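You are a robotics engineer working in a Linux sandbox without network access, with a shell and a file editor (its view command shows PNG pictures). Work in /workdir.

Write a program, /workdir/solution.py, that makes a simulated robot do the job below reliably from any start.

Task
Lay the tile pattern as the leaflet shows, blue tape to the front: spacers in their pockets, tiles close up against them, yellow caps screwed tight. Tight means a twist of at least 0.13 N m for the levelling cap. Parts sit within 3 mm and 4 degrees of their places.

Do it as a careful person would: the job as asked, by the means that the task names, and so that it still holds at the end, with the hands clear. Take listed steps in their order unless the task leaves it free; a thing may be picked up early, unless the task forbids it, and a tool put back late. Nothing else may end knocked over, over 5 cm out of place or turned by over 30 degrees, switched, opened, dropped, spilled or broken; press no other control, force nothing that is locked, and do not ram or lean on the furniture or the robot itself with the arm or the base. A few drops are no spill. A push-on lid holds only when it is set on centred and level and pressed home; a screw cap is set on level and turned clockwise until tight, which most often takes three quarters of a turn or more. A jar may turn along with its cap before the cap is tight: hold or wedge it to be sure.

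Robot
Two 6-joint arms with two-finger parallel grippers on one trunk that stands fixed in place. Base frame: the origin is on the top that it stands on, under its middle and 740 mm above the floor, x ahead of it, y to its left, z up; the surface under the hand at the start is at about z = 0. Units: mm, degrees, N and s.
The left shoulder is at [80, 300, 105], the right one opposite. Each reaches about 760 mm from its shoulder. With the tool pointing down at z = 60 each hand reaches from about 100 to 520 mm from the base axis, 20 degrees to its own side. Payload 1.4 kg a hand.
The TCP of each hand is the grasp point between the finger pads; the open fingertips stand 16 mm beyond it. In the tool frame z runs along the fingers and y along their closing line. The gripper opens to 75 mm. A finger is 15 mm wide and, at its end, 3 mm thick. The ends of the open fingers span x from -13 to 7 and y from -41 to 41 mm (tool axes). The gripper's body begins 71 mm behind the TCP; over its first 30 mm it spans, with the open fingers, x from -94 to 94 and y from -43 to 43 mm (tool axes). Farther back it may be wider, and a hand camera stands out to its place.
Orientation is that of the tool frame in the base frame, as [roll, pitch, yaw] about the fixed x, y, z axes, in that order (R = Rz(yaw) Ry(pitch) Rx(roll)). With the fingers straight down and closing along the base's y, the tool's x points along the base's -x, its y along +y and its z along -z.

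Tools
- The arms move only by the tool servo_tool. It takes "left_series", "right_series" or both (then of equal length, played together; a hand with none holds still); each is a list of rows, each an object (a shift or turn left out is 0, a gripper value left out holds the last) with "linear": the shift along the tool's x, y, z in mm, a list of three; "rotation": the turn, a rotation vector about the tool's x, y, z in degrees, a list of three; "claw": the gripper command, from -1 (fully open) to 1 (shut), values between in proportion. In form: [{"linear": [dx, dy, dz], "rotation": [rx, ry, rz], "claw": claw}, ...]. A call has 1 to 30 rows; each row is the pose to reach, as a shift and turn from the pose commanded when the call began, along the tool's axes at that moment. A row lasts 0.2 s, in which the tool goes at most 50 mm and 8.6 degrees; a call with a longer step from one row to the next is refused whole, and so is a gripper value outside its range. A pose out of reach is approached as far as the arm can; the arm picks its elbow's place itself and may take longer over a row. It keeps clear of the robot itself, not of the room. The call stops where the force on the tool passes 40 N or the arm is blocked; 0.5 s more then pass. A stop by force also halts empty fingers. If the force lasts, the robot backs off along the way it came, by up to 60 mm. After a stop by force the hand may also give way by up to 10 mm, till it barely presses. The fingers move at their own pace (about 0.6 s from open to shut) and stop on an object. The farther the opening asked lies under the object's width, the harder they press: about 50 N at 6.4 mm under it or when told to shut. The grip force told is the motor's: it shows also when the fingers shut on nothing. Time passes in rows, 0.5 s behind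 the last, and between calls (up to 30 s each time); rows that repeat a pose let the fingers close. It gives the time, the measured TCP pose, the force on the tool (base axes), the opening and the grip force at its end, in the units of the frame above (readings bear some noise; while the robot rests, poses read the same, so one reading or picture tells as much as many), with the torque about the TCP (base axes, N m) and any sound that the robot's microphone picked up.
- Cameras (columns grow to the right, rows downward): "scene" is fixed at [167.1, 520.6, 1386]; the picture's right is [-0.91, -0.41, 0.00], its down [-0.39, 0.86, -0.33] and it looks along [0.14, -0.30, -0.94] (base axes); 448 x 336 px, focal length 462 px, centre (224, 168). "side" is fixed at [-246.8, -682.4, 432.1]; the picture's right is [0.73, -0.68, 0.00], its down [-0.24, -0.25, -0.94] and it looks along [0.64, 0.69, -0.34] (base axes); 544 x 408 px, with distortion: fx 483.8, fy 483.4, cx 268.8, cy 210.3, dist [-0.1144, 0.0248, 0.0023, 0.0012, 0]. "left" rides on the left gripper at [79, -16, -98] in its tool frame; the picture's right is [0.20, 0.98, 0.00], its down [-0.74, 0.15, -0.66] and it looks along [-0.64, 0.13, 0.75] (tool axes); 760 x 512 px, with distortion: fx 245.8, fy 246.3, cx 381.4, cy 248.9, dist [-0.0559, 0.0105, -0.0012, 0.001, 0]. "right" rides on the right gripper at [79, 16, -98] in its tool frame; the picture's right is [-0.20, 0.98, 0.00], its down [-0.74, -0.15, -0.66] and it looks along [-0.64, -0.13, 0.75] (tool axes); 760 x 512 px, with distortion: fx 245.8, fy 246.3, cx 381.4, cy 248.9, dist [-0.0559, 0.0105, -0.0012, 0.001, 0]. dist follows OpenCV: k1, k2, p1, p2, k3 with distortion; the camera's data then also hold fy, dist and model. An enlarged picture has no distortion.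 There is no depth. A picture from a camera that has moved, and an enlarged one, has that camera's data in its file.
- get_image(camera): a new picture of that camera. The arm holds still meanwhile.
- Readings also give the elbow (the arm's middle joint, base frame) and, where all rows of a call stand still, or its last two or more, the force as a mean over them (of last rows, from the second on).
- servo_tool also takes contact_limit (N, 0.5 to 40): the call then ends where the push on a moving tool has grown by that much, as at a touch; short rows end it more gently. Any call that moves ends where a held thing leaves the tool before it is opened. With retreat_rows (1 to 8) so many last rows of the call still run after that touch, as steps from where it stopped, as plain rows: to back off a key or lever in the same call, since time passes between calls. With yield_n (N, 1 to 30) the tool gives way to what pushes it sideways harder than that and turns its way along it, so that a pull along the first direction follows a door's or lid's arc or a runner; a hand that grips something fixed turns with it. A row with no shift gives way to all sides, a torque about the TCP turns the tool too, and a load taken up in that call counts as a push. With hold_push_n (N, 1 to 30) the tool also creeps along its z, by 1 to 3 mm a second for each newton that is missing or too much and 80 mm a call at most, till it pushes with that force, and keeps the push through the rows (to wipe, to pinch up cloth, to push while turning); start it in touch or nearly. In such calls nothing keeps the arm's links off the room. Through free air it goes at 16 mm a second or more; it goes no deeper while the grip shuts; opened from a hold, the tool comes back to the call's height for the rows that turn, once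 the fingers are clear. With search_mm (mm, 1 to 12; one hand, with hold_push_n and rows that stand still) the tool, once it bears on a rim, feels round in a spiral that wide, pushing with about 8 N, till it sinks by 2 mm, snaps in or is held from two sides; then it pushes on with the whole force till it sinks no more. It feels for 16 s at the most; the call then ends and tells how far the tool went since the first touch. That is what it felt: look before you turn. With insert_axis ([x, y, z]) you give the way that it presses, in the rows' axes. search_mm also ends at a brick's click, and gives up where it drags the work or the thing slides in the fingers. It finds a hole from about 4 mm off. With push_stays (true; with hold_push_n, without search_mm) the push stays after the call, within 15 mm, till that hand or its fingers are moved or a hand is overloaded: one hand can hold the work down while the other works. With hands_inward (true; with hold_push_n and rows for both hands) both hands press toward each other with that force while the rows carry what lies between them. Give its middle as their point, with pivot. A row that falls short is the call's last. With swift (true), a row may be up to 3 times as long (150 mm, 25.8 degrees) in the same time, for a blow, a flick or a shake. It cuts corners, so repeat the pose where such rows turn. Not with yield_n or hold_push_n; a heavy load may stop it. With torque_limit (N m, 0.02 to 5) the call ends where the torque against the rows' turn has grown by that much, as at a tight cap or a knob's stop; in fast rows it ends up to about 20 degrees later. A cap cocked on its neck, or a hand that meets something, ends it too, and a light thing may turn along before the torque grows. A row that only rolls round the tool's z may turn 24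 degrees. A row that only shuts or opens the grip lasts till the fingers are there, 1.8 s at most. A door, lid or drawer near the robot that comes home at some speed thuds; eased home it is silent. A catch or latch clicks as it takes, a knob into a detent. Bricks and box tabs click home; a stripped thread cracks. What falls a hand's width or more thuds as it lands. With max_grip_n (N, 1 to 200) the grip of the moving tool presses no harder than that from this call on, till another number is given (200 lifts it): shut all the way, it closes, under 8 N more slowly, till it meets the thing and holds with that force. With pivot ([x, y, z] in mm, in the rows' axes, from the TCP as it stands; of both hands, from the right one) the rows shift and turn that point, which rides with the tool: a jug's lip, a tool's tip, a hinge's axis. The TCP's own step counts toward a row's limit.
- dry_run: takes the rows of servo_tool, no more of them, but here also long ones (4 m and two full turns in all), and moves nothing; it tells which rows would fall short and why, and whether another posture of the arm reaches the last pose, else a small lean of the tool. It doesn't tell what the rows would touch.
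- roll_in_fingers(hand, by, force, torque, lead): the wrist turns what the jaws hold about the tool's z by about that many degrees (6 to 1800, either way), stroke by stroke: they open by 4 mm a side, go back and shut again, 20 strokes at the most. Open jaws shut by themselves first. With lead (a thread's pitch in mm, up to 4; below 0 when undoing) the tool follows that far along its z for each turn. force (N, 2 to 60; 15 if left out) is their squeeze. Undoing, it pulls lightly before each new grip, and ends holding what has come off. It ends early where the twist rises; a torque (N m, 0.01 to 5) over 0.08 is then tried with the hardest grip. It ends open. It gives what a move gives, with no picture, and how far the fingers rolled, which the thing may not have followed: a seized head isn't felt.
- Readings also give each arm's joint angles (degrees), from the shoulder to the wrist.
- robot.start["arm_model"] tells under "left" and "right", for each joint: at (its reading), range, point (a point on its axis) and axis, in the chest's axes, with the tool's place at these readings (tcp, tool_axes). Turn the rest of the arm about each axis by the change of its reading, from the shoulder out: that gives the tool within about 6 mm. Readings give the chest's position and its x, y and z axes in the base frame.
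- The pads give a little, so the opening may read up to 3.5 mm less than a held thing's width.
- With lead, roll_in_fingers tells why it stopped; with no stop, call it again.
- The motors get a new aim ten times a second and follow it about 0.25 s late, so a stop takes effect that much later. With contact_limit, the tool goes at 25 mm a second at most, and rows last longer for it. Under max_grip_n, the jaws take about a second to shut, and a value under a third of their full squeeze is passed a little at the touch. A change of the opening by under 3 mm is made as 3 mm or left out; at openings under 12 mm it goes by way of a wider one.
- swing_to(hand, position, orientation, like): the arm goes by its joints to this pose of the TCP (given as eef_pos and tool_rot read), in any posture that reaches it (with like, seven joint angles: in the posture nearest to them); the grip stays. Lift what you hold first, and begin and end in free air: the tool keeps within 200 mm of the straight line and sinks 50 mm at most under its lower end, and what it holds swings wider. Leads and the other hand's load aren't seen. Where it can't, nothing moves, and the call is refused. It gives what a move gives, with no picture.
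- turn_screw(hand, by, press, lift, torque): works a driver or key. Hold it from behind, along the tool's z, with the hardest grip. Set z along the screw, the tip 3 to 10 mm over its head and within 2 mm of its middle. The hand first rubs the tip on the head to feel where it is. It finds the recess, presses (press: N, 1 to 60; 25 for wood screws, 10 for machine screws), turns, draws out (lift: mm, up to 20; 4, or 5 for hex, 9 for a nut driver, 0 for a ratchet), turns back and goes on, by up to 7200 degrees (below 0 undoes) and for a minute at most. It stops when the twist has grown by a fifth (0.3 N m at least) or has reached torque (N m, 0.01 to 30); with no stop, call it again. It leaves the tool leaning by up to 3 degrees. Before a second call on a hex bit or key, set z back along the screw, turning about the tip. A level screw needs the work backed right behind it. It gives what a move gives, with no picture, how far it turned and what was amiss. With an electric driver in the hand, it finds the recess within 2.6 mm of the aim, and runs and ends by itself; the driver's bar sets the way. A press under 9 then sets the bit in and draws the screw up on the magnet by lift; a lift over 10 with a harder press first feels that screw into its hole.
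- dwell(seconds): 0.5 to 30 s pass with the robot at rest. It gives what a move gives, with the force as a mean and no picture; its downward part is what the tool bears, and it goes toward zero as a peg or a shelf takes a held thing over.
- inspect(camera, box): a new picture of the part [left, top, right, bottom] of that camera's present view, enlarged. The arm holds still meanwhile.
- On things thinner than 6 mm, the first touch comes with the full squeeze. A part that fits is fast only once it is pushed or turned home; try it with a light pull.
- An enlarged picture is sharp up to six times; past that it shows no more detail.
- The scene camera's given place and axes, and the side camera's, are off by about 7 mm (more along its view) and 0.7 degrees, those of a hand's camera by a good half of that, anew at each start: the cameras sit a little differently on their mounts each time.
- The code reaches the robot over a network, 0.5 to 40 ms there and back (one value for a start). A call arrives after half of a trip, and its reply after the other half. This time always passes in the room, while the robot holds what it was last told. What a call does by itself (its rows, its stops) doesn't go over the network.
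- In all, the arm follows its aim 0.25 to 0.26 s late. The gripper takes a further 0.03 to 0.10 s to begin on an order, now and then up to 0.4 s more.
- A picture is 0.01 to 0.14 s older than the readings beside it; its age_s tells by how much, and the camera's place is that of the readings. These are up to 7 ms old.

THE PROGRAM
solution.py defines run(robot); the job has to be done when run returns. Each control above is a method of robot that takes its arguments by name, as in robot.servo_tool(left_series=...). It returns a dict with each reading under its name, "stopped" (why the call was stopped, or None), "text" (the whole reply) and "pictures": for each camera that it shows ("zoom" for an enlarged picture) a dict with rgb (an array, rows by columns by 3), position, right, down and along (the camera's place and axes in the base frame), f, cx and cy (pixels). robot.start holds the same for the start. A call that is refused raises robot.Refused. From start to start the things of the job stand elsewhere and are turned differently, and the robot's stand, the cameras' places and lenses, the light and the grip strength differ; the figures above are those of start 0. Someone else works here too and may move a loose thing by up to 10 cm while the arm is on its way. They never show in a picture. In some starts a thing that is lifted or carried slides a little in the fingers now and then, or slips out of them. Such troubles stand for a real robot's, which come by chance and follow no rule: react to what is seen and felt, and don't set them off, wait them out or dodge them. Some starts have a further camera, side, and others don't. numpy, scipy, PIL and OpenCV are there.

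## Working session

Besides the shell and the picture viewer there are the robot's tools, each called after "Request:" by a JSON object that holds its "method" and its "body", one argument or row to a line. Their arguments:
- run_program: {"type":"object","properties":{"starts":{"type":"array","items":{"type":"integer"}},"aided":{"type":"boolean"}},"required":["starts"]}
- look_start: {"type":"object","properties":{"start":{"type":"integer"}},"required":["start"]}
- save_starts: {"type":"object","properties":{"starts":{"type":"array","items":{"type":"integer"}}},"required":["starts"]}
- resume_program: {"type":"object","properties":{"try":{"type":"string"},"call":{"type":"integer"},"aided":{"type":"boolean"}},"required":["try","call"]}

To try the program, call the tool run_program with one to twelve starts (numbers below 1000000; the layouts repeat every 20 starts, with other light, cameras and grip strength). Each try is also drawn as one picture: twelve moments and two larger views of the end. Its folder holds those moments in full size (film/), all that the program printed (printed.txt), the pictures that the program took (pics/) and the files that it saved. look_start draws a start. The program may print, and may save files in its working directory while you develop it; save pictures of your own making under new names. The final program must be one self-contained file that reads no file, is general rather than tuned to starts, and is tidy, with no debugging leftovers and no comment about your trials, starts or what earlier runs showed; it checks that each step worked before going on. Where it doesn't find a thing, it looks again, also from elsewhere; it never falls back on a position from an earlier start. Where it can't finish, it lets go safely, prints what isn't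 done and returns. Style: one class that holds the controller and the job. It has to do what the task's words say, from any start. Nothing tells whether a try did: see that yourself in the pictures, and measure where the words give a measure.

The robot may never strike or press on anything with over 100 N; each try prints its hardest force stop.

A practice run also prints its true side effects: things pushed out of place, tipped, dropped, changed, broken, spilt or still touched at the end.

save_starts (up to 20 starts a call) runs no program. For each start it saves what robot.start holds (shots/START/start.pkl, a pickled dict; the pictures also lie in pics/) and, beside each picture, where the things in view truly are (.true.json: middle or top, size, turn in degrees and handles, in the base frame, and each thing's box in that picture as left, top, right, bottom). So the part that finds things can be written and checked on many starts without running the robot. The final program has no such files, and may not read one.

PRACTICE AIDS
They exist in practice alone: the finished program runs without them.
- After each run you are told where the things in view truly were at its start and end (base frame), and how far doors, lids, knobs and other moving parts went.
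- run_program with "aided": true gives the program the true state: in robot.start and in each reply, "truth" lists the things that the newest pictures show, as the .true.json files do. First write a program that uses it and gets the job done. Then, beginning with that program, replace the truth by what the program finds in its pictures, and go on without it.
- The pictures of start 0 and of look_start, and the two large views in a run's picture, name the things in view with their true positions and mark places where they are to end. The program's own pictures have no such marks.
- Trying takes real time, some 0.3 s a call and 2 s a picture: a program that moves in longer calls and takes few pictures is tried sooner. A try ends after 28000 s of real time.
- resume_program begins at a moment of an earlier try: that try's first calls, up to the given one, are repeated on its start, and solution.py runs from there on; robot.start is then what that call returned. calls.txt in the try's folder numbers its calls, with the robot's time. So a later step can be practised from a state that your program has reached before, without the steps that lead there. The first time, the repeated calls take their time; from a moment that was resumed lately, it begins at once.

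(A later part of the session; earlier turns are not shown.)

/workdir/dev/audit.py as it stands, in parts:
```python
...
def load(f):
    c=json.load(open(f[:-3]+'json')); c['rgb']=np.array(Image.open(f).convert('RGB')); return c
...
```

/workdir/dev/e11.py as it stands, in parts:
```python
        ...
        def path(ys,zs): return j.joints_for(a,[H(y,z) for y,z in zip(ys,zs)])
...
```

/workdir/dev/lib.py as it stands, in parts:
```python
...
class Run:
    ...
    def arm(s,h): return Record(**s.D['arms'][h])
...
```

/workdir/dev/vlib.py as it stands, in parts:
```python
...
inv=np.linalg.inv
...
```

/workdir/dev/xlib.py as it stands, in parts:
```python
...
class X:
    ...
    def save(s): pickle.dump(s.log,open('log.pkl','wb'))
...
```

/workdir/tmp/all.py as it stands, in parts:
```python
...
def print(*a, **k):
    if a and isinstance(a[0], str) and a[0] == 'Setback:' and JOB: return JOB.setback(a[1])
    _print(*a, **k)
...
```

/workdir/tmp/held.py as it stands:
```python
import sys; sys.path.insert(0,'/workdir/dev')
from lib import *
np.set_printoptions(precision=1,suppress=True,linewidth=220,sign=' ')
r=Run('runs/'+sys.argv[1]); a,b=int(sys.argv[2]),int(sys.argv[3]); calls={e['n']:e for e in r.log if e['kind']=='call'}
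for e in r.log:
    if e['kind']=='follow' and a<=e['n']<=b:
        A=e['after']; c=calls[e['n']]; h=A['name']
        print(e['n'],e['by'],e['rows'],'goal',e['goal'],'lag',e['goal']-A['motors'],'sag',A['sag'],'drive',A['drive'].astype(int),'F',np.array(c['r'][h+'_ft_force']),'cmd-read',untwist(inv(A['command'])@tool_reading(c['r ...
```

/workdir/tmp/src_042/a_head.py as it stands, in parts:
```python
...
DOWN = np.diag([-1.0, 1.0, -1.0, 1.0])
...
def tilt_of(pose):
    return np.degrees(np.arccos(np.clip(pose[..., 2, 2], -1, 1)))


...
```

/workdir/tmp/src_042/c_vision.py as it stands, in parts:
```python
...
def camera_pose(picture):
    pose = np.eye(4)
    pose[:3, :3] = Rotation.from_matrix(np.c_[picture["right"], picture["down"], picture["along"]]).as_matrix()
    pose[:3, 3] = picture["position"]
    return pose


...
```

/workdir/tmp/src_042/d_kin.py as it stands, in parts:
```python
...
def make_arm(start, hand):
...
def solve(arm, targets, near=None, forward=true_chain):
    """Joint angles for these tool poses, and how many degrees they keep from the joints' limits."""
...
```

```bash
cd /workdir && export OMP_NUM_THREADS=1 OPENBLAS_NUM_THREADS=1; python3 tmp/held.py 035_start402 271 300; sed -n 1,60p dev/lib.py
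```

```text
272 push_home 4 goal [  24.8   47.3   50.6   86.4   89.6  109.5] lag [ 0.1  0.2  0.2 -0.3  0.1  0.2] sag [-0.  -0.5 -0.1 -0.1 -0.1  0.1] drive [-1  1 -1  1  1 -1] F [-5.9 -2.7 -1.8] cmd-read [ 1.9 -1.5 -1.3] 
273 aim 7 goal [  24.8   47.2   56.8   80.6   89.6  109.5] lag [ 0.1  0.8 -0.2  0.4  0.2 -0.2] sag [-0.  -0.5 -0.1 -0.1 -0.1  0.1] drive [-1 -1  1 -1 -1 -1] F [-0.7  0.3  0.1] cmd-read [ 1.1 -0.2  1.3] 
274 aim 5 goal [  24.8   47.2   56.8   80.6   89.6  109.5] lag [ 0.2  0.6 -0.2  0.1  0.1  0.1] sag [-0.1 -0.  -0.1  0.1 -0.  -0. ] drive [-1 -1  1 -1 -1 -1] F [-0.2  0.  -0.4] cmd-read [ 0.4 -0.8 -0.2] 
275 aim 5 goal [  24.8   47.2   56.8   80.6   89.6  109.5] lag [ 0.1  0.1  0.8 -0.5  0.1  0.2] sag [-0.   0.2 -0.2  0.1 -0.  -0. ] drive [-1 -1  1 -1 -1 -1] F [-0.2 -0.3 -0.4] cmd-read [ 1.6 -0.2 -2.6] 
276 aim 5 goal [  24.8   47.2   56.8   80.6   89.6  109.5] lag [ 0.2  0.3 -0.6  0.4  0.1  0.2] sag [-0.1  0.2  0.2 -0.2 -0.   0. ] drive [-1 -1  1 -1 -1 -1] F [ 0.  -0.2 -0.2] cmd-read [ 0.9 -0.6 -0.7] 
277 push_home 7 goal [  25.4   43.8   62.8   78.    89.6  110.2] lag [ 0.1 -0.1 -0.4  1.3  0.2 -0.1] sag [-0.1  0.2  0.2 -0.2 -0.   0. ] drive [ 1 -1  1 -1 -1  1] F [ 1.9  0.7  1.4] cmd-read [-1.3  4.3  1.8] 
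278 push_home 4 goal [  24.8   47.3   50.6   86.4   89.6  109.5] lag [ 0.3 -0.8  0.5 -0.5  0.2  0. ] sag [-0.1  0.2  0.2 -0.2 -0.   0. ] drive [-1  1 -1  1 -1 -1] F [-2.5 -0.5 -0.8] cmd-read [ 0.2 -0.1 -0.7] 
282 push_home 31 goal [ 30.3  51.9  40.5  83.7  76.4 -63.8] lag [ 0.   0.1 -1.1  0.8  0.2  0.1] sag [-0.1  0.2  0.2 -0.2 -0.   0. ] drive [ 1  1  1 -1 -1 -1] F [-0.1 -0.1  0.3] cmd-read [ 1.2 -0.3 -4. ] 
285 push_home 1 goal [ 29.8  51.9  40.6  83.9  76.2 -64. ] lag [ 0.3 -0.4  0.6 -0.8  0.1  0.1] sag [-0.   0.3 -0.2  0.1  0.   0.1] drive [-1 -1  1  1 -1 -1] F [ 6.   3.1  1.5] cmd-read [ 0.8 -0.6  1.8] 
286 aim 7 goal [ 29.8  50.5  49.3  76.7  76.2 -64. ] lag [-0.   0.1  0.4 -0.2  0.1 -0.2] sag [-0.   0.3 -0.2  0.1  0.   0.1] drive [-1 -1  1 -1 -1 -1] F [ 0.9  0.3 -0.1] cmd-read [-2.4  1.  -1.2] 
287 aim 5 goal [ 29.8  50.5  49.3  76.7  76.2 -64. ] lag [ 0.1  0.2 -0.9  0.5  0.1  0.3] sag [-0.1  0.3 -0.   0.   0.  -0.1] drive [-1 -1  1 -1 -1 -1] F [ 1.6  0.4  0. ] cmd-read [-0.5  2.1  2.3] 
288 aim 5 goal [ 29.8  50.5  49.3  76.7  76.2 -64. ] lag [ 0.4  0.2 -0.6  0.6  0.2  0.2] sag [-0.1  0.4 -0.4  0.3  0.1  0.1] drive [-1 -1  1 -1 -1 -1] F [ 2.1  1.   0.4] cmd-read [ 0.9  0.8  2.4] 
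289 aim 5 goal [ 29.8  50.5  49.3  76.7  76.2 -64. ] lag [ 0.1 -0.3  0.5 -0.3  0.1  0.1] sag [-0.   0.5 -0.7  0.5  0.2  0.2] drive [-1 -1  1 -1 -1 -1] F [ 6.   2.8  0.5] cmd-read [-0.3  1.3  2.6] 
290 push_home 6 goal [ 30.4  47.5  54.6  74.2  76.3 -63.4] lag [-0.1 -0.5  0.8 -0.3 -0.4 -0. ] sag [-0.   0.5 -0.7  0.5  0.2  0.2] drive [ 1 -1  1 -1  1  1] F [ 1.3  0.7  0.2] cmd-read [ 1.3 -1.1  2.3] 
291 push_home 4 goal [ 29.8  51.9  40.6  83.9  76.2 -64. ] lag [ 0.  -1.6  2.9 -1.7 -0.1 -0.2] sag [-0.   0.5 -0.7  0.5  0.2  0.2] drive [-1  1 -1  1 -1 -1] F [ 4.2  3.7  2.1] cmd-read [-3.  -1.  -2.9] 
294 push_home 1 goal [ 28.8  48.8  46.6  79.7  72.9 -64.7] lag [ 0.2 -1.   1.  -0.8 -0.1 -0.1] sag [-0.   0.5 -0.7  0.5  0.2  0.2] drive [-1 -1  1 -1 -1 -1] F [-5.2 -2.1 -2.1] cmd-read [ 2.3  0.7  4.5] 
295 aim 7 goal [ 28.9  48.   54.   73.1  72.9 -64.7] lag [ 0.1 -0.2  0.3 -0.3 -0.  -0.1] sag [-0.   0.5 -0.7  0.5  0.2  0.2] drive [-1 -1  1 -1 -1 -1] F [ 0.6  1.1  0.4] cmd-read [ 1.   1.6  2.9] 
296 push_home 6 goal [ 29.4  45.2  58.9  70.8  73.  -64.1] lag [-0.1 -0.4  0.9 -0.6 -0.4 -0.1] sag [-0.   0.5 -0.7  0.5  0.2  0.2] drive [ 1 -1  1 -1  1  1] F [-4.4 -2.1 -1. ] cmd-read [ 1.4 -1.1  0.6] 
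297 push_home 4 goal [ 28.8  48.8  46.6  79.7  72.9 -64.7] lag [ 0.3 -0.7  0.9 -0.8  0.2 -0. ] sag [-0.   0.5 -0.7  0.5  0.2  0.2] drive [-1  1 -1  1 -1 -1] F [-3.8 -1.4 -0.2] cmd-read [-0.6  0.6 -1.2] 
300 park 16 goal [-24.7   6.1  93.7  86.1  90.7  -4.5] lag [-0.1 -0.2  0.7 -0.8 -0.2 -0.4] sag [-0.   0.5 -0.7  0.5  0.2  0.2] drive [-1 -1  1  1  1  1] F [-0.5 -0.5 -0.2] cmd-read [-1.5  2.3 -0.1] 
import sys,time,os,pickle,json,glob; sys.path.insert(0,'/workdir/dev')
exec(''.join(open(f'/workdir/src/{n}.py').read() for n in('a_head','b_shapes','c_vision','d_kin')))
from vlib import loadpic,mont
np.set_printoptions(precision=2,suppress=True,linewidth=200)
def overlay(view,items,s=1,crop=None):
    im=cv2.resize(np.clip(view.image[:,:,::-1],0,255).astype(np.uint8),None,fx=s,fy=s,interpolation=cv2.INTER_CUBIC)
    for (pieces,pose,*bl),col in zip(items,itertools.cycle([(255,0,255),(255,128,0),(0,0,255)])):
        m=outline(view,pieces,pose,4/s,bl[0] if bl else ())
        for u in project(view,apply(inv(view.pose)@pose,m.points))*s: im[int(u[1]),int(u[0])]=col
    return im
def shape_opt(groups,make,g0,gs,spread,reaches,verbose=True):
    """groups: list of Record(views=[(view,arg)], pose, blockers). make(g,arg)->shape"""
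    g=np.array(g0,float); gs=np.array(gs,float); free=np.nonzero(gs>0)[0]
    for G in groups: G.off=np.zeros(6)
    for reach in reaches:
        obs=[]
        for gi,G in enumerate(groups):
            pose=G.pose@twist(G.off)
            for v,arg in G.views:
                S=make(g,arg); m=outline(v,[(S,np.eye(4))],pose,4,getattr(G,'blockers',()))
                if len(m.points)<6: continue
                tc=inv(v.pose); eye=inv(tc@pose)[:3,3]
                def E(S): return np.r_[S.edges,flank_edges(S,eye)]
                e=E(S)[m.index]; t=norm(m.points-e[:,:3],axis=1)/norm(e[:,3:6]-e[:,:3],axis=1)
                loc=apply(tc@pose,m.points); px=project(v,loc); w=project(v,apply(tc@pose,m.points+.1*m.ways))-px; w/=norm(w,axis=1)[:,None]+1e-12; n=np.c_[w[:,1],-w[:,0]]
                win=np.maximum(reach*v.focal[0]/loc[:,2],2.); pl,stg=crossings(v,px,w,win,m.signs)
                vo=stg*np.exp(-.5*(pl/(win[:,None]*.6))**2); b=vo.argmax(1); r=np.arange(len(b)); d=pl[r,b]; wt=vo[r,b]
                Jp=np.stack([((project(v,apply(tc@G.pose@twist(G.off+.01*k),m.points))-px)*n).sum(1)/.01 for k in np.eye(6)],1)
                Jg=[]
                for k in free:
                    g2=g.copy(); g2[k]+=.01; e2=E(make(g2,arg))[m.index]; P=e2[:,:3]+t[:,None]*(e2[:,3:6]-e2[:,:3]); Jg.append(((project(v,apply(tc@pose,P))-px)*n).sum(1)/.01)
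                obs.append((gi,np.array(Jg).T,Jp,d,wt,m.index,d*loc[:,2]/v.focal[0]))
        N=len(free)+6*len(groups); H=np.zeros((N,N)); bb=np.zeros(N)
        for gi,Jg,Jp,d,wt,_,_ in obs:
            idx=np.r_[np.arange(len(free)),len(free)+6*gi+np.arange(6)]; J=np.c_[Jg,Jp]; H[np.ix_(idx,idx)]+=J.T@(J*wt[:,None]); bb[idx]+=J.T@(wt*d)
        pr=1/np.r_[gs[free],np.tile(spread,len(groups))]**2; x0=np.r_[(g-g0)[free],np.concatenate([G.off for G in groups])]
        dx=np.linalg.solve(H+np.diag(pr),bb-pr*x0); g[free]+=dx[:len(free)]
        for gi,G in enumerate(groups): G.off+=dx[len(free)+6*gi:][:6]
    if verbose: print('g',g,'q %.2f'%np.mean(np.concatenate([o[4] for o in obs])),'rms px %.2f'%np.sqrt(np.average(np.concatenate([o[3] for o in obs])**2,weights=np.concatenate([o[4] for o in obs]))),'\n sd',np.sqrt(np.diag(inv(H+np.diag(pr))))[:len(free)])
    return g,obs
class Run:
    def __init__(s,d):
        s.d=d if os.path.isdir(d) else glob.glob(f'/workdir/runs/{d}')[0]; s.D=pickle.load(open(s.d+'/log.pkl','rb')); s.log=s.D['log']
        s.views={e['tag']:e for e in s.log if e['kind']=='view'}; s.fits=[e for e in s.log if e['kind']=='fit']
        fs=sorted(glob.glob(s.d+'/pics/*.png'),key=lambda f:int(os.path.basename(f).split('_')[0])); tags=s.D.get('pics') or list(s.views); s.files=dict(zip(tags[::-1],fs[::-1]))
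    def file(s,tag): return s.files[tag]
    def view(s,tag):
        if isinstance(tag,int): tag=[t for t in s.views if t[0]==tag][0]
        e=s.views[tag]; v=make_view(loadpic(s.file(tag)),e['pose'],posed(gripper_solids(e['opening']),inv(e['arm']['camera']))); v.e=e; return v
    def arm(s,h): return Record(**s.D['arms'][h])
    def draw(s,e,i=0,sc=1):
        v=s.view(e['tags'][i]); P=[(SHAPES[n] if n!='other' else finger_shape(v.e['opening']),T) for n,T in e['pieces']]
        if e['pieces'][0][0]=='other': v.solids=[]
        im=overlay(v,[(P,e['fit']['pose'] if e['fit'] else e['guess'],e['blockers'])],sc)
        cv2.putText(im,'%d %s q%.2f'%(e['tags'][i][0],e['by'],e['fit']['quality'] if e['fit'] else -1),(5,20),0,.6,(255,0,0),2); return im
    def fitline(s,e):
        f=e['fit']; return '%s %s %s '%([t[0] for t in e['tags']],e['by'],e['pieces'][0][0])+('q%.2f n%d off %s cpu %.1f'%(f['quality'],f['seen'],f['offset'],e['cpu']) if f else 'None')
```

```bash
cd /workdir && export OMP_NUM_THREADS=1 OPENBLAS_NUM_THREADS=1; python3 tmp/held.py 035_start402 128 146; echo; python3 tmp/held.py 035_start609 266 283; echo; python3 tmp/held.py 035_start618 116 130; echo; python3 tmp/held.py 032_start403 300 318
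```

```text
128 take 17 goal [   4.5   14.6   95.1   68.1  108.7   62.7] lag [ 0.1 -0.1 -0.2  0.3  0.1  0.2] sag [-0.1 -0.1  0.  -0.1 -0.1 -0.1] drive [ 1  1  1 -1  1  1] F [ 1.5 -0.9  0.7] cmd-read [-1.3 -0.8 -1.9] 
130 aim 8 goal [   4.9   16.   102.5   59.3  108.8   63.1] lag [ 0.  -0.   0.1 -0.1 -0.   0.3] sag [ 0.  -0.1 -0.  -0.  -0.  -0. ] drive [-1  1  1 -1 -1 -1] F [ 1.7  0.1  1.6] cmd-read [-1.   0.5 -3.5] 
132 set_down 23 goal [48.2 59.4 26.3 78.7 91.1 -2. ] lag [-0.2  1.1 -2.   1.7 -0.1 -0.2] sag [ 0.  -0.1 -0.  -0.  -0.  -0. ] drive [ 1  1  1 -1  1  1] F [ 2.7  4.   1.1] cmd-read [-3.  -1.  -4.8] 
135 aim 6 goal [47.8 60.5 26.6 78.8 91.1 -1.7] lag [ 0.3  0.1  1.2 -0.4  0.4  0.2] sag [ 0.   0.4 -0.8  0.7 -0.1 -0.1] drive [-1 -1  1 -1 -1 -1] F [-0.6 -0.3  0.2] cmd-read [-3.   0.2 -2.3] 
136 aim 5 goal [47.8 60.5 26.6 78.8 91.1 -1.7] lag [ 0.1  1.   0.6  0.7  0.1  0.3] sag [ 0.1  0.4 -0.2  0.5  0.1 -0. ] drive [-1 -1  1 -1 -1 -1] F [ 0.4  1.5  1.5] cmd-read [-8.6 -0.  -9.7] 
137 put_back 22 goal [   4.7   15.4  100.2   62.3  108.5   62.7] lag [ 0.  -0.5  0.2 -0.7 -0.3 -0.1] sag [ 0.1  0.4 -0.2  0.5  0.1 -0. ] drive [ 1  1  1 -1  1  1] F [-0.3  0.4  1.1] cmd-read [-2.1 -1.7 -2.5] 
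138 put_back 4 goal [   4.8   16.   102.6   59.3  108.5   62.7] lag [-0.2 -0.4  0.6 -1.  -0.3 -0.3] sag [ 0.1  0.2 -0.1  0.2  0.  -0.1] drive [ 1  1  1 -1  1  1] F [ 0.4  0.1  2.7] cmd-read [-1.8 -1.1 -4. ] 
140 lift 4 goal [   4.7   14.6   95.2   68.1  108.5   62.6] lag [ 0.  -0.4  0.2 -0.3 -0.3 -0. ] sag [ 0.1  0.2 -0.1  0.2  0.  -0.1] drive [-1 -1 -1  1  1 -1] F [-0.8  0.3 -0.7] cmd-read [ 2.1  1.1  3.8] 
141 take 14 goal [  2.9  28.6  77.   79.6  90.6 -12.8] lag [-0.1 -0.4  0.2 -0.1 -0.  -0. ] sag [ 0.1  0.2 -0.1  0.2  0.  -0.1] drive [-1  1  1 -1 -1 -1] F [ 2.9  0.8  1.1] cmd-read [-0.1  0.7 -2.9] 
143 aim 8 goal [  3.   28.9  85.7  70.7  90.7 -12.6] lag [ 0.2 -0.2  0.  -0.2 -0.   0.1] sag [ 0.   0.1 -0.   0.1 -0.  -0.1] drive [-1  1  1 -1 -1 -1] F [-0.7  0.   0. ] cmd-read [ 0.3 -0.6 -3. ] 
145 set_down 27 goal [ 42.1  21.2  89.8  73.5  89.3  97.7] lag [-0.2 -0.5  0.1 -0.2  0.3 -0. ] sag [ 0.   0.1 -0.   0.1 -0.  -0.1] drive [ 1  1  1 -1 -1  1] F [ 1.   0.4  1.5] cmd-read [-1.  -0.1 -1.8] 

267 set_down 24 goal [ 50.7  56.2  28.   86.1  83.7 -37.1] lag [-0.1 -0.7 -0.1  3.9  0.2 -0.1] sag [-0.1 -0.2  0.2 -0.2 -0.1  0. ] drive [ 1  1 -1 -1 -1 -1] F [-3.6  4.6 -2.7] cmd-read [-9.4  9.4  4.9] 
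270 set_down 5 goal [ 50.4  52.3  39.8  76.6  83.2 -37.9] lag [-0.1  0.5  0.7 -3.8  0.2  0.3] sag [-0.1 -0.2  0.2 -0.2 -0.1  0. ] drive [ 1 -1  1 -1 -1 -1] F [ 3.  -3.7  1.4] cmd-read [11.2 -7.9 -6.8] 
273 aim 7 goal [ 50.6  51.5  44.2  74.4  83.7 -37.5] lag [ 0.1  2.7 -0.3 -3.7 -0.2 -0.1] sag [-0.1 -0.2  0.2 -0.2 -0.1  0. ] drive [-1 -1  1 -1 -1 -1] F [ 1.5 -2.9  6.1] cmd-read [  8.4  -9.9 -19.4] 
275 put_back 24 goal [-18.2 -26.5 140.3  61.7  96.2  73.1] lag [ 2.5  1.1  5.9 -7.9 -3.   2.7] sag [-0.1 -0.2  0.2 -0.2 -0.1  0. ] drive [ 1  1  1 -1  1  1] F [ 0.8 -1.1  1. ] cmd-read [-17.1   9.4 -28.1] 
276 put_back 11 goal [-18.2 -25.8 143.2  58.1  96.2  73.1] lag [-0.1  0.5  0.6 -1.2 -0.2  0.1] sag [-0.1 -0.2  0.2 -0.2 -0.1  0. ] drive [ 1  1  1 -1 -1  1] F [-1.2  1.1  4.5] cmd-read [-2.2  1.4 -6. ] 
278 lift 3 goal [-18.2 -27.  136.9  65.5  96.2  73. ] lag [ 0.3  0.7  0.1 -0.1  0.3  0.4] sag [-0.1 -0.2  0.2 -0.2 -0.1  0. ] drive [-1 -1 -1  1 -1 -1] F [ 1.  -0.2 -0.7] cmd-read [ 0.1  0.7  0.2] 
280 take 29 goal [ -4.6 -28.6 137.6  68.9  80.5 -93.2] lag [-0.5  0.4 -0.2  0.   0.2 -0.4] sag [-0.1 -0.2  0.2 -0.2 -0.1  0. ] drive [ 1  1  1 -1 -1  1] F [ 0.1  0.7  0.3] cmd-read [-0.6 -0.  -3. ] 
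282 aim 7 goal [ -6.6 -27.2 143.5  62.4  79.4 -95.5] lag [ 0.4  0.1  0.1 -0.1  0.1  0.6] sag [-0.2 -0.   0.1 -0.2 -0.  -0.2] drive [-1  1  1 -1 -1 -1] F [-0.4 -0.7 -0.3] cmd-read [-0.1  0.6 -3.5] 

117 aim 6 goal [47.5 58.2 30.7 76.3 90.2 -0.4] lag [ 0.2  2.8 -3.5  2.1 -0.1  0.2] sag [-0.1  0.   0.   0.2  0.1 -0. ] drive [-1 -1  1 -1 -1 -1] F [-2.5 -2.6 -1. ] cmd-read [-0.9  0.7 -5.5] 
118 aim 5 goal [47.5 58.2 30.7 76.3 90.2 -0.4] lag [ 0.2 -1.1  1.6 -1.1  0.2  0. ] sag [-0.1  0.   0.   0.2  0.1 -0. ] drive [-1 -1  1 -1 -1 -1] F [ 1.1  1.7 -1.7] cmd-read [ 1.5  1.5  5. ] 
119 aim 5 goal [47.5 58.2 30.7 76.3 90.2 -0.4] lag [ 0.  -0.4  2.3 -0.4  0.2 -0. ] sag [-0.1 -0.6  0.9 -0.3  0.1 -0. ] drive [-1 -1  1 -1 -1 -1] F [-5.  -4.3  2.1] cmd-read [-5.1  2.9 -1.3] 
120 aim 5 goal [47.5 58.2 30.7 76.3 90.2 -0.4] lag [ 0.2  1.7 -0.3  1.6  0.  -0.1] sag [-0.1 -0.8  2.  -0.5  0.2 -0.1] drive [-1 -1  1 -1 -1 -1] F [-3.1 -3.1  1.5] cmd-read [-12.2   1.5  -9.7] 
121 put_back 23 goal [ -3.4  34.9  72.2  65.1  74.2 -49.5] lag [-0.3 -0.2 -1.9  0.2 -1.1 -0.1] sag [-0.1 -0.8  2.  -0.5  0.2 -0.1] drive [-1  1  1 -1 -1 -1] F [-3.8  0.6 -1.3] cmd-read [ 0.7  2.4  2.4] 
122 put_back 4 goal [ -3.4  35.2  75.   62.   74.2 -49.5] lag [-0.   0.2 -0.3 -1.  -0.8 -0.1] sag [-0.3 -0.9  1.2 -0.5 -0.3 -0.1] drive [-1  1  1 -1 -1 -1] F [ 1.4  0.3  4.8] cmd-read [-0.3  2.6 -3.7] 
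124 lift 5 goal [ -3.4  35.   66.1  71.1  74.2 -49.5] lag [ 0.1 -0.6 -0.  -0.6 -0.4 -0.1] sag [-0.3 -0.9  1.2 -0.5 -0.3 -0.1] drive [-1  1 -1  1 -1 -1] F [-4.7  0.1 -1.4] cmd-read [ 0.3  0.6  2.4] 
125 take 16 goal [   0.7   34.3   67.4   69.5  103.8   41.2] lag [-0.4  0.2 -0.6 -0.5 -0.7 -0.2] sag [-0.3 -0.9  1.2 -0.5 -0.3 -0.1] drive [ 1 -1  1 -1  1  1] F [-3.  -0.5 -0.7] cmd-read [ 3.1 -0.4  3.6] 
127 aim 8 goal [   0.8   33.1   78.4   59.7  103.8   41.3] lag [-0.  -0.1 -1.1  0.1 -0.6 -0.2] sag [-0.4 -0.8  1.  -0.7 -0.6 -0.2] drive [-1  1  1 -1 -1 -1] F [-2.1  0.7 -0.4] cmd-read [ 3.2 -0.8  1.1] 
128 aim 5 goal [   0.8   33.1   78.4   59.7  103.8   41.3] lag [ 0.3 -0.3  0.3 -0.5  0.1  0.2] sag [-0.5 -0.9  0.5 -0.6 -0.9 -0.3] drive [-1  1  1 -1 -1 -1] F [-2.8  0.7  0.1] cmd-read [ 1.9 -0.8  0. ] 
129 aim 5 goal [   0.8   33.1   78.4   59.7  103.8   41.3] lag [ 0.1  0.  -0.  -0.  -0.1  0. ] sag [-0.4 -1.   0.6 -0.9 -0.8 -0.2] drive [-1  1  1 -1 -1 -1] F [-0.9  0.   0.6] cmd-read [ 1.3 -0.5 -0.7] 

300 take 12 goal [-39.4  27.   84.5  70.2  91.4  49.6] lag [ 0.1  0.1 -0.   0.  -0.2 -0.1] sag [-0.  -0.2 -0.2  0.1 -0.  -0. ] drive [-1  1  1 -1  1  1] F [ 1.   0.4  0.3] cmd-read [ 1.4 -0.9 -3.2] 
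302 aim 7 goal [-39.4  27.4  90.7  62.7  91.3  49.5] lag [ 0.2 -0.1  0.2 -0.1  0.3  0.4] sag [-0.  -0.1 -0.2  0.1 -0.1 -0.1] drive [-1  1  1 -1 -1 -1] F [ 0.4 -0.6  0.4] cmd-read [-0.3 -0.5 -2.6] 
305 set_down 27 goal [ 33.2  35.8  75.4  70.2  88.4 -58.2] lag [-0.3  1.   2.4 -2.6  0.1 -0.1] sag [-0.  -0.1 -0.2  0.1 -0.1 -0.1] drive [ 1  1  1 -1 -1  1] F [ 2.4 -1.8 10.9] cmd-read [ -0.7   0.3 -20.7] 
308 aim 5 goal [ 37.7  43.8  63.4  81.2 103.9 -52.3] lag [-0.3  2.  -0.2 -1.   1.3  0.6] sag [-0.  -0.1 -0.2  0.1 -0.1 -0.1] drive [-1  1  1 -1 -1 -1] F [-2.1 -1.9 13.4] cmd-read [  0.3  -5.6 -16. ] 
310 put_back 23 goal [-39.5  26.8  88.3  65.8  91.1  49.2] lag [-0.1 -0.4 -0.4 -1.1  1.  -0.4] sag [-0.  -0.1 -0.2  0.1 -0.1 -0.1] drive [ 1  1  1 -1 -1  1] F [  1.4   1.8  10.4] cmd-read [ 4.8  4.2  0.2] 
311 put_back 4 goal [-39.5  27.4  90.6  62.8  91.1  49.2] lag [-0.1  1.   0.4 -2.5  1.2 -0.1] sag [-0.  -0.2 -0.3 -0.3  0.3 -0.2] drive [ 1  1  1 -1 -1  1] F [  0.5   2.4  15. ] cmd-read [  8.3   5.5 -11.2] 
313 lift 3 goal [-39.5  26.3  85.4  69.2  91.1  49.2] lag [-0.3 -0.3 -1.7  2.9 -0.4 -0.2] sag [-0.  -0.2 -0.3 -0.3  0.3 -0.2] drive [ 1 -1 -1  1 -1  1] F [-0.8 -0.4 -1.8] cmd-read [-0.6 -0.1 16.7] 
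315 take 28 goal [ -4.4   6.3 112.2  61.3  91.  -96.9] lag [-0.1 -1.3 -1.8  3.2 -0.6  0.1] sag [-0.  -0.2 -0.3 -0.3  0.3 -0.2] drive [ 1  1  1 -1 -1  1] F [ 1.5 -0.4  0.7] cmd-read [  2.4   0.2  12. ] 
317 aim 6 goal [ -5.1   9.2 115.7  55.5  91.7 -96. ] lag [ 0.4 -0.1 -0.1 -0.1 -0.   0.6] sag [-0.  -0.2 -0.3 -0.3  0.3 -0.2] drive [-1  1  1 -1 -1 -1] F [ 0.   0.1  0. ] cmd-read [ 0.1 -2.9 -0.4] 
```

```bash
cd /workdir && export OMP_NUM_THREADS=1 OPENBLAS_NUM_THREADS=1; python3 - <<'P'
import sys; sys.path.insert(0,'dev')
from lib import *
for run,ns in (('035_start618',(116,117,118,119,120)),('035_start402',(135,136))):
    r=Run('runs/'+run); calls={e['n']:e for e in r.log if e['kind']=='call'}
    for n in ns:
        if n not in calls: continue
        c=calls[n]; rows=c['k'].get('left_series') or c['k']['right_series']; h='left' if 'left_series' in c['k'] else 'right'
        print(run,n,h,'t',c['r']['t'],len(rows)); 
        for w in rows: print('    ',np.round(w['linear'],1),np.round(w['rotation'],1))
        print('   ',c['r'][h+'_eef_pos'],c['r'][h+'_tool_rot'],c['r'][h+'_joint angles'],c['r'][h+'_ft_force'],c['r'][h+'_ft_torque'])
    print(c['r']['text'])
P
```

```text
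035_start618 117 right t 222.0 6
     [ 0.3 -2.8 -6.3] [0.9 0.7 0.5]
     [-1.7 -2.8 -7.7] [ 0.9 -0.3  0.5]
     [-1.7 -2.8 -7.7] [ 0.9 -0.3  0.5]
     [-1.6 -7.8 -7.7] [-0.  -0.3  0.2]
     [-0.8 -7.8 -4.7] [-0.  -0.3  0.2]
     [ 0.1 -7.8 -1.7] [-0.  -0.3  0.2]
    [404.3, 71.0, 73.3] [-179.6, 16.1, -132.1] [47.3, 55.5, 0.0, 34.1, 74.3, 90.2, -0.6] [-2.5, -2.6, -1.0] [0.0, -0.02, -0.02]
035_start618 118 right t 223.5 5
     [2.9 6.  6.8] [0.8 2.3 0.4]
     [2.9 6.  6.8] [0.8 2.3 0.4]
     [3.  1.  6.8] [-0.2  2.3  0.1]
     [0.8 1.  4.6] [-0.1  1.3  0.1]
     [1.7 1.  7.6] [-0.1  1.3  0.1]
    [404.0, 71.8, 62.6] [-179.9, 14.2, -132.3] [47.3, 59.4, 0.0, 29.0, 77.5, 90.0, -0.4] [1.1, 1.7, -1.7] [-0.04, -0.01, 0.04]
035_start618 119 right t 225.2 5
     [ 0.5  5.2 -2.1] [1.  0.7 0.2]
     [ 0.5  5.2 -2.1] [1.  0.7 0.2]
     [ 0.6  0.1 -2.1] [ 0.   0.7 -0. ]
     [-1.5  0.1 -4.4] [ 0.1 -0.3 -0. ]
     [-0.6  0.1 -1.4] [ 0.1 -0.3 -0. ]
    [406.2, 76.5, 71.8] [-179.9, 16.2, -132.2] [47.4, 58.7, 0.0, 28.3, 76.8, 90.0, -0.3] [-5.0, -4.3, 2.1] [-0.02, -0.04, 0.04]
035_start618 120 right t 226.7 5
     [4.1 4.4 1.5] [1.  1.7 0.2]
     [4.1 4.4 1.5] [1.  1.7 0.2]
     [ 4.2 -0.6  1.5] [0.1 1.7 0. ]
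     [ 2.2 -0.7 -0.7] [0.1 0.7 0. ]
     [ 3.2 -0.6  2.3] [0.1 0.7 0. ]
    [409.2, 76.8, 78.6] [-179.7, 17.7, -132.4] [47.3, 56.6, 0.0, 30.9, 74.8, 90.1, -0.3] [-3.1, -3.1, 1.5] [0.07, -0.02, 0.0]
t: 226.7
left_eef_pos: [295.9, 400.5, 145.8]
left_tool_rot: [177.6, 0.4, -160.5]
left_ft_force: [0.1, 0.7, 0.0]
left_ft_torque: [-0.01, 0.0, -0.01]
left_gripper_width: 75.1
left_grip_force: 0.0
left_joint angles: [-21.2, 5.8, 0.0, 93.7, 80.0, 92.4, -1.7]
left_elbow: [104.0, 317.1, 368.0]
right_eef_pos: [409.2, 76.8, 78.6]
right_tool_rot: [-179.7, 17.7, -132.4]
right_ft_force: [-3.1, -3.1, 1.5]
right_ft_torque: [0.07, -0.02, 0.0]
right_gripper_width: 6.2
right_grip_force: 58.1
right_joint angles: [47.3, 56.6, 0.0, 30.9, 74.8, 90.1, -0.3]
right_elbow: [222.9, -123.1, 250.0]
right joints allow a turn about the tool's z of: [120.0, -120.0]
chest position: [0.1, -0.0, 104.9]
chest axes: [[1.0, 0.0, 0.0], [0.0, 1.0, 0.0], [0.0, 0.0, 1.0]]
035_start402 135 right t 264.5 6
     [  8.7  -6.5 -12.1] [0.5 1.6 1.3]
     [ 5.1 -6.4  1.8] [0.5 1.9 1.3]
     [ 5.1 -6.4  1.8] [0.5 1.9 1.3]
     [ 5.1 -6.4  1.9] [-0.6  1.9  0.5]
     [ 2.6 -6.6 -0.4] [-0.5  0.9  0.5]
     [ 3.3 -6.5  2.6] [-0.5  0.9  0.5]
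    [406.7, 73.9, 70.3] [-178.8, 15.1, -130.4] [47.6, 60.3, 0.0, 25.4, 79.1, 90.7, -2.0] [-0.6, -0.3, 0.2] [-0.02, -0.01, -0.01]
035_start402 136 right t 266.1 5
     [3.1 5.3 1.7] [1.1 1.4 0.2]
     [3.1 5.3 1.7] [1.1 1.4 0.2]
     [3.3 0.3 1.8] [0.1 1.4 0. ]
     [ 0.9  0.1 -0.4] [0.1 0.4 0. ]
     [1.7 0.2 2.6] [0.1 0.5 0. ]
    [408.4, 76.0, 75.9] [-178.4, 16.4, -130.2] [47.7, 59.4, 0.0, 26.0, 78.1, 91.0, -2.1] [0.4, 1.5, 1.5] [-0.01, 0.0, 0.03]
t: 266.1
left_eef_pos: [271.6, 390.8, 153.7]
left_tool_rot: [-179.0, -4.4, -156.0]
left_ft_force: [-0.8, 0.5, -0.5]
left_ft_torque: [0.01, 0.0, 0.02]
left_gripper_width: 75.0
left_grip_force: 0.0
left_joint angles: [-24.0, 4.6, 0.0, 94.2, 85.6, 89.0, 0.0]
left_elbow: [97.9, 317.1, 368.0]
right_eef_pos: [408.4, 76.0, 75.9]
right_tool_rot: [-178.4, 16.4, -130.2]
right_ft_force: [0.4, 1.5, 1.5]
right_ft_torque: [-0.01, 0.0, 0.03]
right_gripper_width: 6.3
right_grip_force: 52.7
right_joint angles: [47.7, 59.4, 0.0, 26.0, 78.1, 91.0, -2.1]
right_elbow: [225.9, -117.0, 239.2]
right joints allow a turn about the tool's z of: [120.0, -120.0]
chest position: [0.0, -0.1, 105.1]
chest axes: [[1.0, 0.0, 0.0], [0.0, 1.0, 0.0], [0.0, 0.0, 1.0]]
```

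```bash
cd /workdir && export OMP_NUM_THREADS=1 OPENBLAS_NUM_THREADS=1; cat > tmp/elb.py <<'P'
import sys; sys.path.insert(0,'/workdir/dev')
from lib import *
np.set_printoptions(precision=1,suppress=True,linewidth=200)
start=pickle.load(open('shots/2/start.pkl','rb'))
def joints(run,name):
    c=json.load(open(f'runs/{run}/pics/{name}.json')); h=name.split('_')[1]; arm=make_arm(start,h)
    hand=camera_pose(c)@inv(arm.camera); a,room=solve(arm,hand[None],None,chain); return hand,a[0]
if __name__=='__main__':
    for n in sys.argv[2:]:
        hand,a=joints(sys.argv[1],n); print(n,hand[:3,3],'tilt %.0f'%tilt_of(hand@DOWN),a)
P
python3 tmp/elb.py 042_start802 312_right 316_right 325_right 334_right 351_right 375_right 385_right 394_right 403_right 413_right 422_right 454_left 463_left; cat runs/042_start802/pics/334_right.json
```

```text
312_right [428.4 -65.9  96. ] tilt 4 [ 27.   38.9  58.9  86.4  89.7 111. ]
316_right [428.4 -68.6  70.7] tilt 4 [ 26.9  38.2  65.7  80.5  90.5 111.8]
325_right [429.6 -68.8  77.1] tilt 4 [ 26.6  38.3  64.2  81.8  89.8 111.7]
334_right [466.6 -66.4  70.5] tilt 3 [ 24.7  48.   49.2  86.3  89.7 109.6]
351_right [465.3 -68.9  73.7] tilt 3 [ 24.5  47.2  49.8  86.3  89.7 109.2]
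375_right [466.1 -68.3  71. ] tilt 4 [ 24.6  48.1  48.7  86.9  89.9 109.2]
385_right [465.5 -69.7  73. ] tilt 3 [ 24.4  47.2  50.   86.2  89.8 108.9]
394_right [464.6 -70.8  71.4] tilt 4 [ 24.4  47.1  50.4  86.1  89.8 109.1]
403_right [466.8 -69.4  72.4] tilt 4 [ 24.4  48.   48.7  86.9  89.9 109.1]
413_right [460.5 -73.6  62.8] tilt 5 [ 24.3  47.1  52.5  85.5  89.9 109.1]
422_right [456.1 -58.9  64.6] tilt 5 [ 26.2  47.9  50.6  86.5  89.9 111.2]
454_left [469.   52.5  68.7] tilt 19 [ 29.1  53.   39.5  82.3  71.4 -58.7]
463_left [464.8  49.5  65.6] tilt 19 [ 29.5  52.1  41.9  80.8  71.2 -58.2]
{"position": [481.9, 15.5, 165.6], "right": [0.9922, -0.1129, -0.0527], "down": [-0.0479, -0.7357, 0.6756], "along": [-0.1151, -0.6678, -0.7353], "f": 245.8, "cx": 381.4, "cy": 248.9, "fy": 246.3, "dist": [-0.0559, 0.0105, -0.0012, 0.001, 0], "model": "radial", "age_s": 0.025}
```

```bash
cd /workdir && export OMP_NUM_THREADS=1 OPENBLAS_NUM_THREADS=1; cat src/b_shapes.py; python3 - <<'P'
from PIL import Image
d='runs/042_start802/pics/'
names=['326_zoom','335_zoom','352_zoom','376_zoom','404_zoom','414_zoom']
ims=[Image.open(d+n+'.png') for n in names]; print([i.size for i in ims])
W,H=620,620
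im=Image.new('RGB',(W*3,H*2))
for i,m in enumerate(ims):
    m.thumbnail((W,H)); im.paste(m,(W*(i%3),H*(i//3)))
im.save('tmp/a.png')
P
```

```text
# Shapes: straight edges, the flanks of round bodies, and convex solids that hide what lies behind them

def solid(*rings, grow=-0.15):
    planes = np.unique(np.round(ConvexHull(np.concatenate(rings)).equations, 4), axis=0)
    planes[:, 3] -= grow
    return planes


def rectangle(a, b, z, x=0.0, y=0.0):
    return np.array([[x - a, y - b, z], [x + a, y - b, z], [x + a, y + b, z], [x - a, y + b, z]], float)


def octagon(a, b, cut, z):
    half = np.array([[-a + cut, -b], [a - cut, -b], [a, -b + cut], [a, b - cut]])
    return np.c_[np.r_[half, -half], np.full(8, z)]


def circle(radius, z, count=24):
    angles = np.arange(count) * 2 * np.pi / count
    return np.c_[radius * np.cos(angles), radius * np.sin(angles), np.full(count, z)]


def lines(starts, ends, weight=1.0, sign=0):
    """Edges; sign is 1 if the picture is brighter to their left, -1 if darker, 0 if that is unknown."""
    return [np.r_[a, b, weight, sign] for a, b in zip(starts, ends)]


def loop(ring, weight=1.0, sign=0):
    return lines(ring, np.roll(ring, -1, 0), weight, sign)


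def shape(edges, solids, flanks=()):
    cloud = [np.linspace(edge[:3], edge[3:6], int(norm(edge[3:6] - edge[:3]) / 7) + 1, endpoint=False) for edge in edges]
    return Record(edges=np.array(edges), solids=solids, flanks=flanks, cloud=np.concatenate(cloud))


def board_shape():
    a, b = 168, 115
    edges = loop(rectangle(a, b, 0), sign=1) + loop(rectangle(a, b, -BOARD_THICKNESS), 0.3)
    edges += loop(rectangle(50, 6, 0.2, y=-107), sign=-1)
    solids = [solid(rectangle(a, b, -POCKET_DEPTH - 0.1), rectangle(a, b, -BOARD_THICKNESS))]
    for x in (-161, 161):
        top, foot = rectangle(5, 90, 9.2, x), rectangle(5, 90, 0, x)
        edges += loop(top) + loop(foot, 0.7) + lines(top, foot)
        solids.append(solid(top, foot))
    for x, y in POCKETS:
        edges += loop(rectangle(12.5, 12.5, 0, x, y), sign=-1) + loop(rectangle(12.5, 12.5, -POCKET_DEPTH, x, y), 0.7)
    for low, high in ((-a, -64.5), (-39.5, 39.5), (64.5, a)):
        solids.append(solid(*[rectangle((high - low) / 2, b, z, x=(low + high) / 2) for z in (0, -BOARD_THICKNESS)]))
    for low, high in ((-b, -39.5), (-14.5, 14.5), (39.5, b)):
        solids.append(solid(*[rectangle(a, (high - low) / 2, z, y=(low + high) / 2) for z in (0, -BOARD_THICKNESS)]))
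    return shape(edges, solids)


def spacer_shape(foot_weight):
    top, foot = rectangle(12, 12, 3.9), rectangle(12, 12, 2.1)
    edges = loop(top) + loop(foot, foot_weight) + loop(circle(2.75, 40, 12), 0.7)
    solids = [solid(top, foot), solid(circle(3.95, 3.9, 12), circle(3.95, 36.1, 12), circle(2.75, 40, 12))]
    for yaw in (0, 90):
        root, shoulder, crest = (apply(frame(yaw=yaw), rectangle(12, w, z)) for w, z in ((1.6, 3.9), (1.6, 10.7), (0.45, 12.45)))
        edges += loop(root, 0.6) + loop(shoulder, 0.6) + loop(crest, 0.6) + lines(root, shoulder)
        solids.append(solid(root, shoulder, crest))
    return shape(edges, solids, [(3.95, 12.5, 3.95, 36.1), (3.95, 36.1, 2.75, 40)])


def cap_shape():
    flange, waist, top = circle(19, 0), circle(12.55, 8), circle(12.55, 24)
    edges = loop(flange) + loop(waist, 0.5) + loop(top) + loop(circle(4.45, 24, 16))
    return shape(edges, [solid(flange, circle(19, 1), waist), solid(waist, top)], [(19, 1, 12.55, 8), (12.8, 8, 12.8, 23)])


def tile_shape():
    foot, glaze, brow = (octagon(50, 25, 3.5, z) for z in (1.2, 4.8, 7.7))
    top = octagon(49.05, 24.05, 3.5, 9)
    return shape(loop(foot) + loop(glaze, 0.7) + loop(brow, 0.7) + loop(top, 0.7), [solid(foot, brow, top)])


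def finger_shape(opening):
    """The dark outline of the two fingertips, in the tool's frame."""
    edges = []
    for side in (-1, 1):
        rim = np.array([[7, 7, -9.6], [6.6, 3.6, 11], [6.5, 2.65, 15.7], [5.5, 0.35, 16], [-4.8, 0.35, 16],
                        [-7.8, 0.35, 13], [-12.6, 0.3, 7.4], [-17.5, 0.3, 1.7]])
        rim[:, 1] = side * (rim[:, 1] + opening / 2)
        edges += lines(rim[:-1], rim[1:], sign=-side)
    return shape(edges, [])


def gripper_solids(opening):
    solids = [solid(rectangle(45, 70, -55, -37), rectangle(45, 70, -200, -37), grow=1)]
    for side in (-1, 1):
        rings = [rectangle((7 - far) / 2, thick / 2, z, (7 + far) / 2, side * (opening + thick) / 2) for z, far, thick in FINGER]
        solids += [solid(a, b, grow=1) for a, b in zip(rings, rings[1:])]
    return solids


def in_the_way(hands, opening, points, margin):
    """For each pose of the hand, whether one of the points is this near to the gripper or between its fingers."""
    x, y, z = ((points - hands[:, None, :3, 3]) @ hands[:, :3, :3]).transpose(2, 0, 1)
    far, thick = (np.interp(z, FINGER[:, 0], column) for column in FINGER.T[1:])
    fingers = (z < FINGERTIP + margin) & (far - margin < x) & (x < 7 + margin) & (np.abs(y) < opening / 2 + thick + margin)
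    return (fingers | (z < margin - 71) & (np.abs(x) < 100) & (np.abs(y) < 75)).any(1)


def grips_on(kind, shifts=(0,)):
    """The hand's poses in a part's frame, by heading and lean; the leans repeat for each shift from the middle."""
    grip = GRIP[kind]
    leaning = np.concatenate([frame(x=shift - 6, z=grip.tips) @ pitched(-LEANS) for shift in shifts])
    return yawed(grip.headings)[:, None] @ leaning @ DOWN @ frame(x=-7, z=-FINGERTIP)


def grips_across(kind, leans):
    """The hand's poses about the waist of a part that has fallen toward x, by heading and lean toward x."""
    return pitched(leans) @ yawed([[0], [180]]) @ DOWN @ frame(z=WAIST[kind].depth - FINGERTIP)


SHAPES = {"board": board_shape(), "spacer": spacer_shape(0.4), "cap": cap_shape(), "tile": tile_shape()}
# From close by, the lower edge of a spacer's plate shows better than the upper one, which bright light washes out.
CLOSE_UP = {**SHAPES, "spacer": spacer_shape(1.3)}


def posed(solids, pose):
    back = inv(pose)
    return [planes @ back for planes in solids]


def flank_edges(body, eye):
    """The lines along which the eye sees the round parts of a body end."""
    edges = []
    for r0, z0, r1, z1 in body.flanks:
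        cosine = (r0 + (r1 - r0) * (eye[2] - z0) / (z1 - z0)) / max(norm(eye[:2]), 1e-6)
        if abs(cosine) < 1:
            angles = np.arctan2(eye[1], eye[0]) + np.array([-1, 1]) * np.arccos(cosine)
            rays = np.c_[np.cos(angles), np.sin(angles), [0, 0]]
            edges += lines(r0 * rays + [0, 0, z0], r1 * rays + [0, 0, z1])
    return np.array(edges).reshape(-1, 8)


def hidden(eye, points, solids):
    result = np.zeros(len(points), bool)
    for planes in solids:
        start = planes[:, :3] @ eye + planes[:, 3]
        end = points @ planes[:, :3].T + planes[:, 3]
        with np.errstate(divide="ignore", invalid="ignore"):
            crossing = start / (start - end)
        enters = np.where((start > 0) & (end <= 0), crossing, 0).max(1)
        leaves = np.where((start <= 0) & (end > 0), crossing, 1).min(1)
        result |= (enters < leaves) & ~((start > 0) & (end > 0)).any(1)
    return result


[(760, 511), (760, 511), (760, 511), (760, 511), (760, 511), (760, 511)]
```

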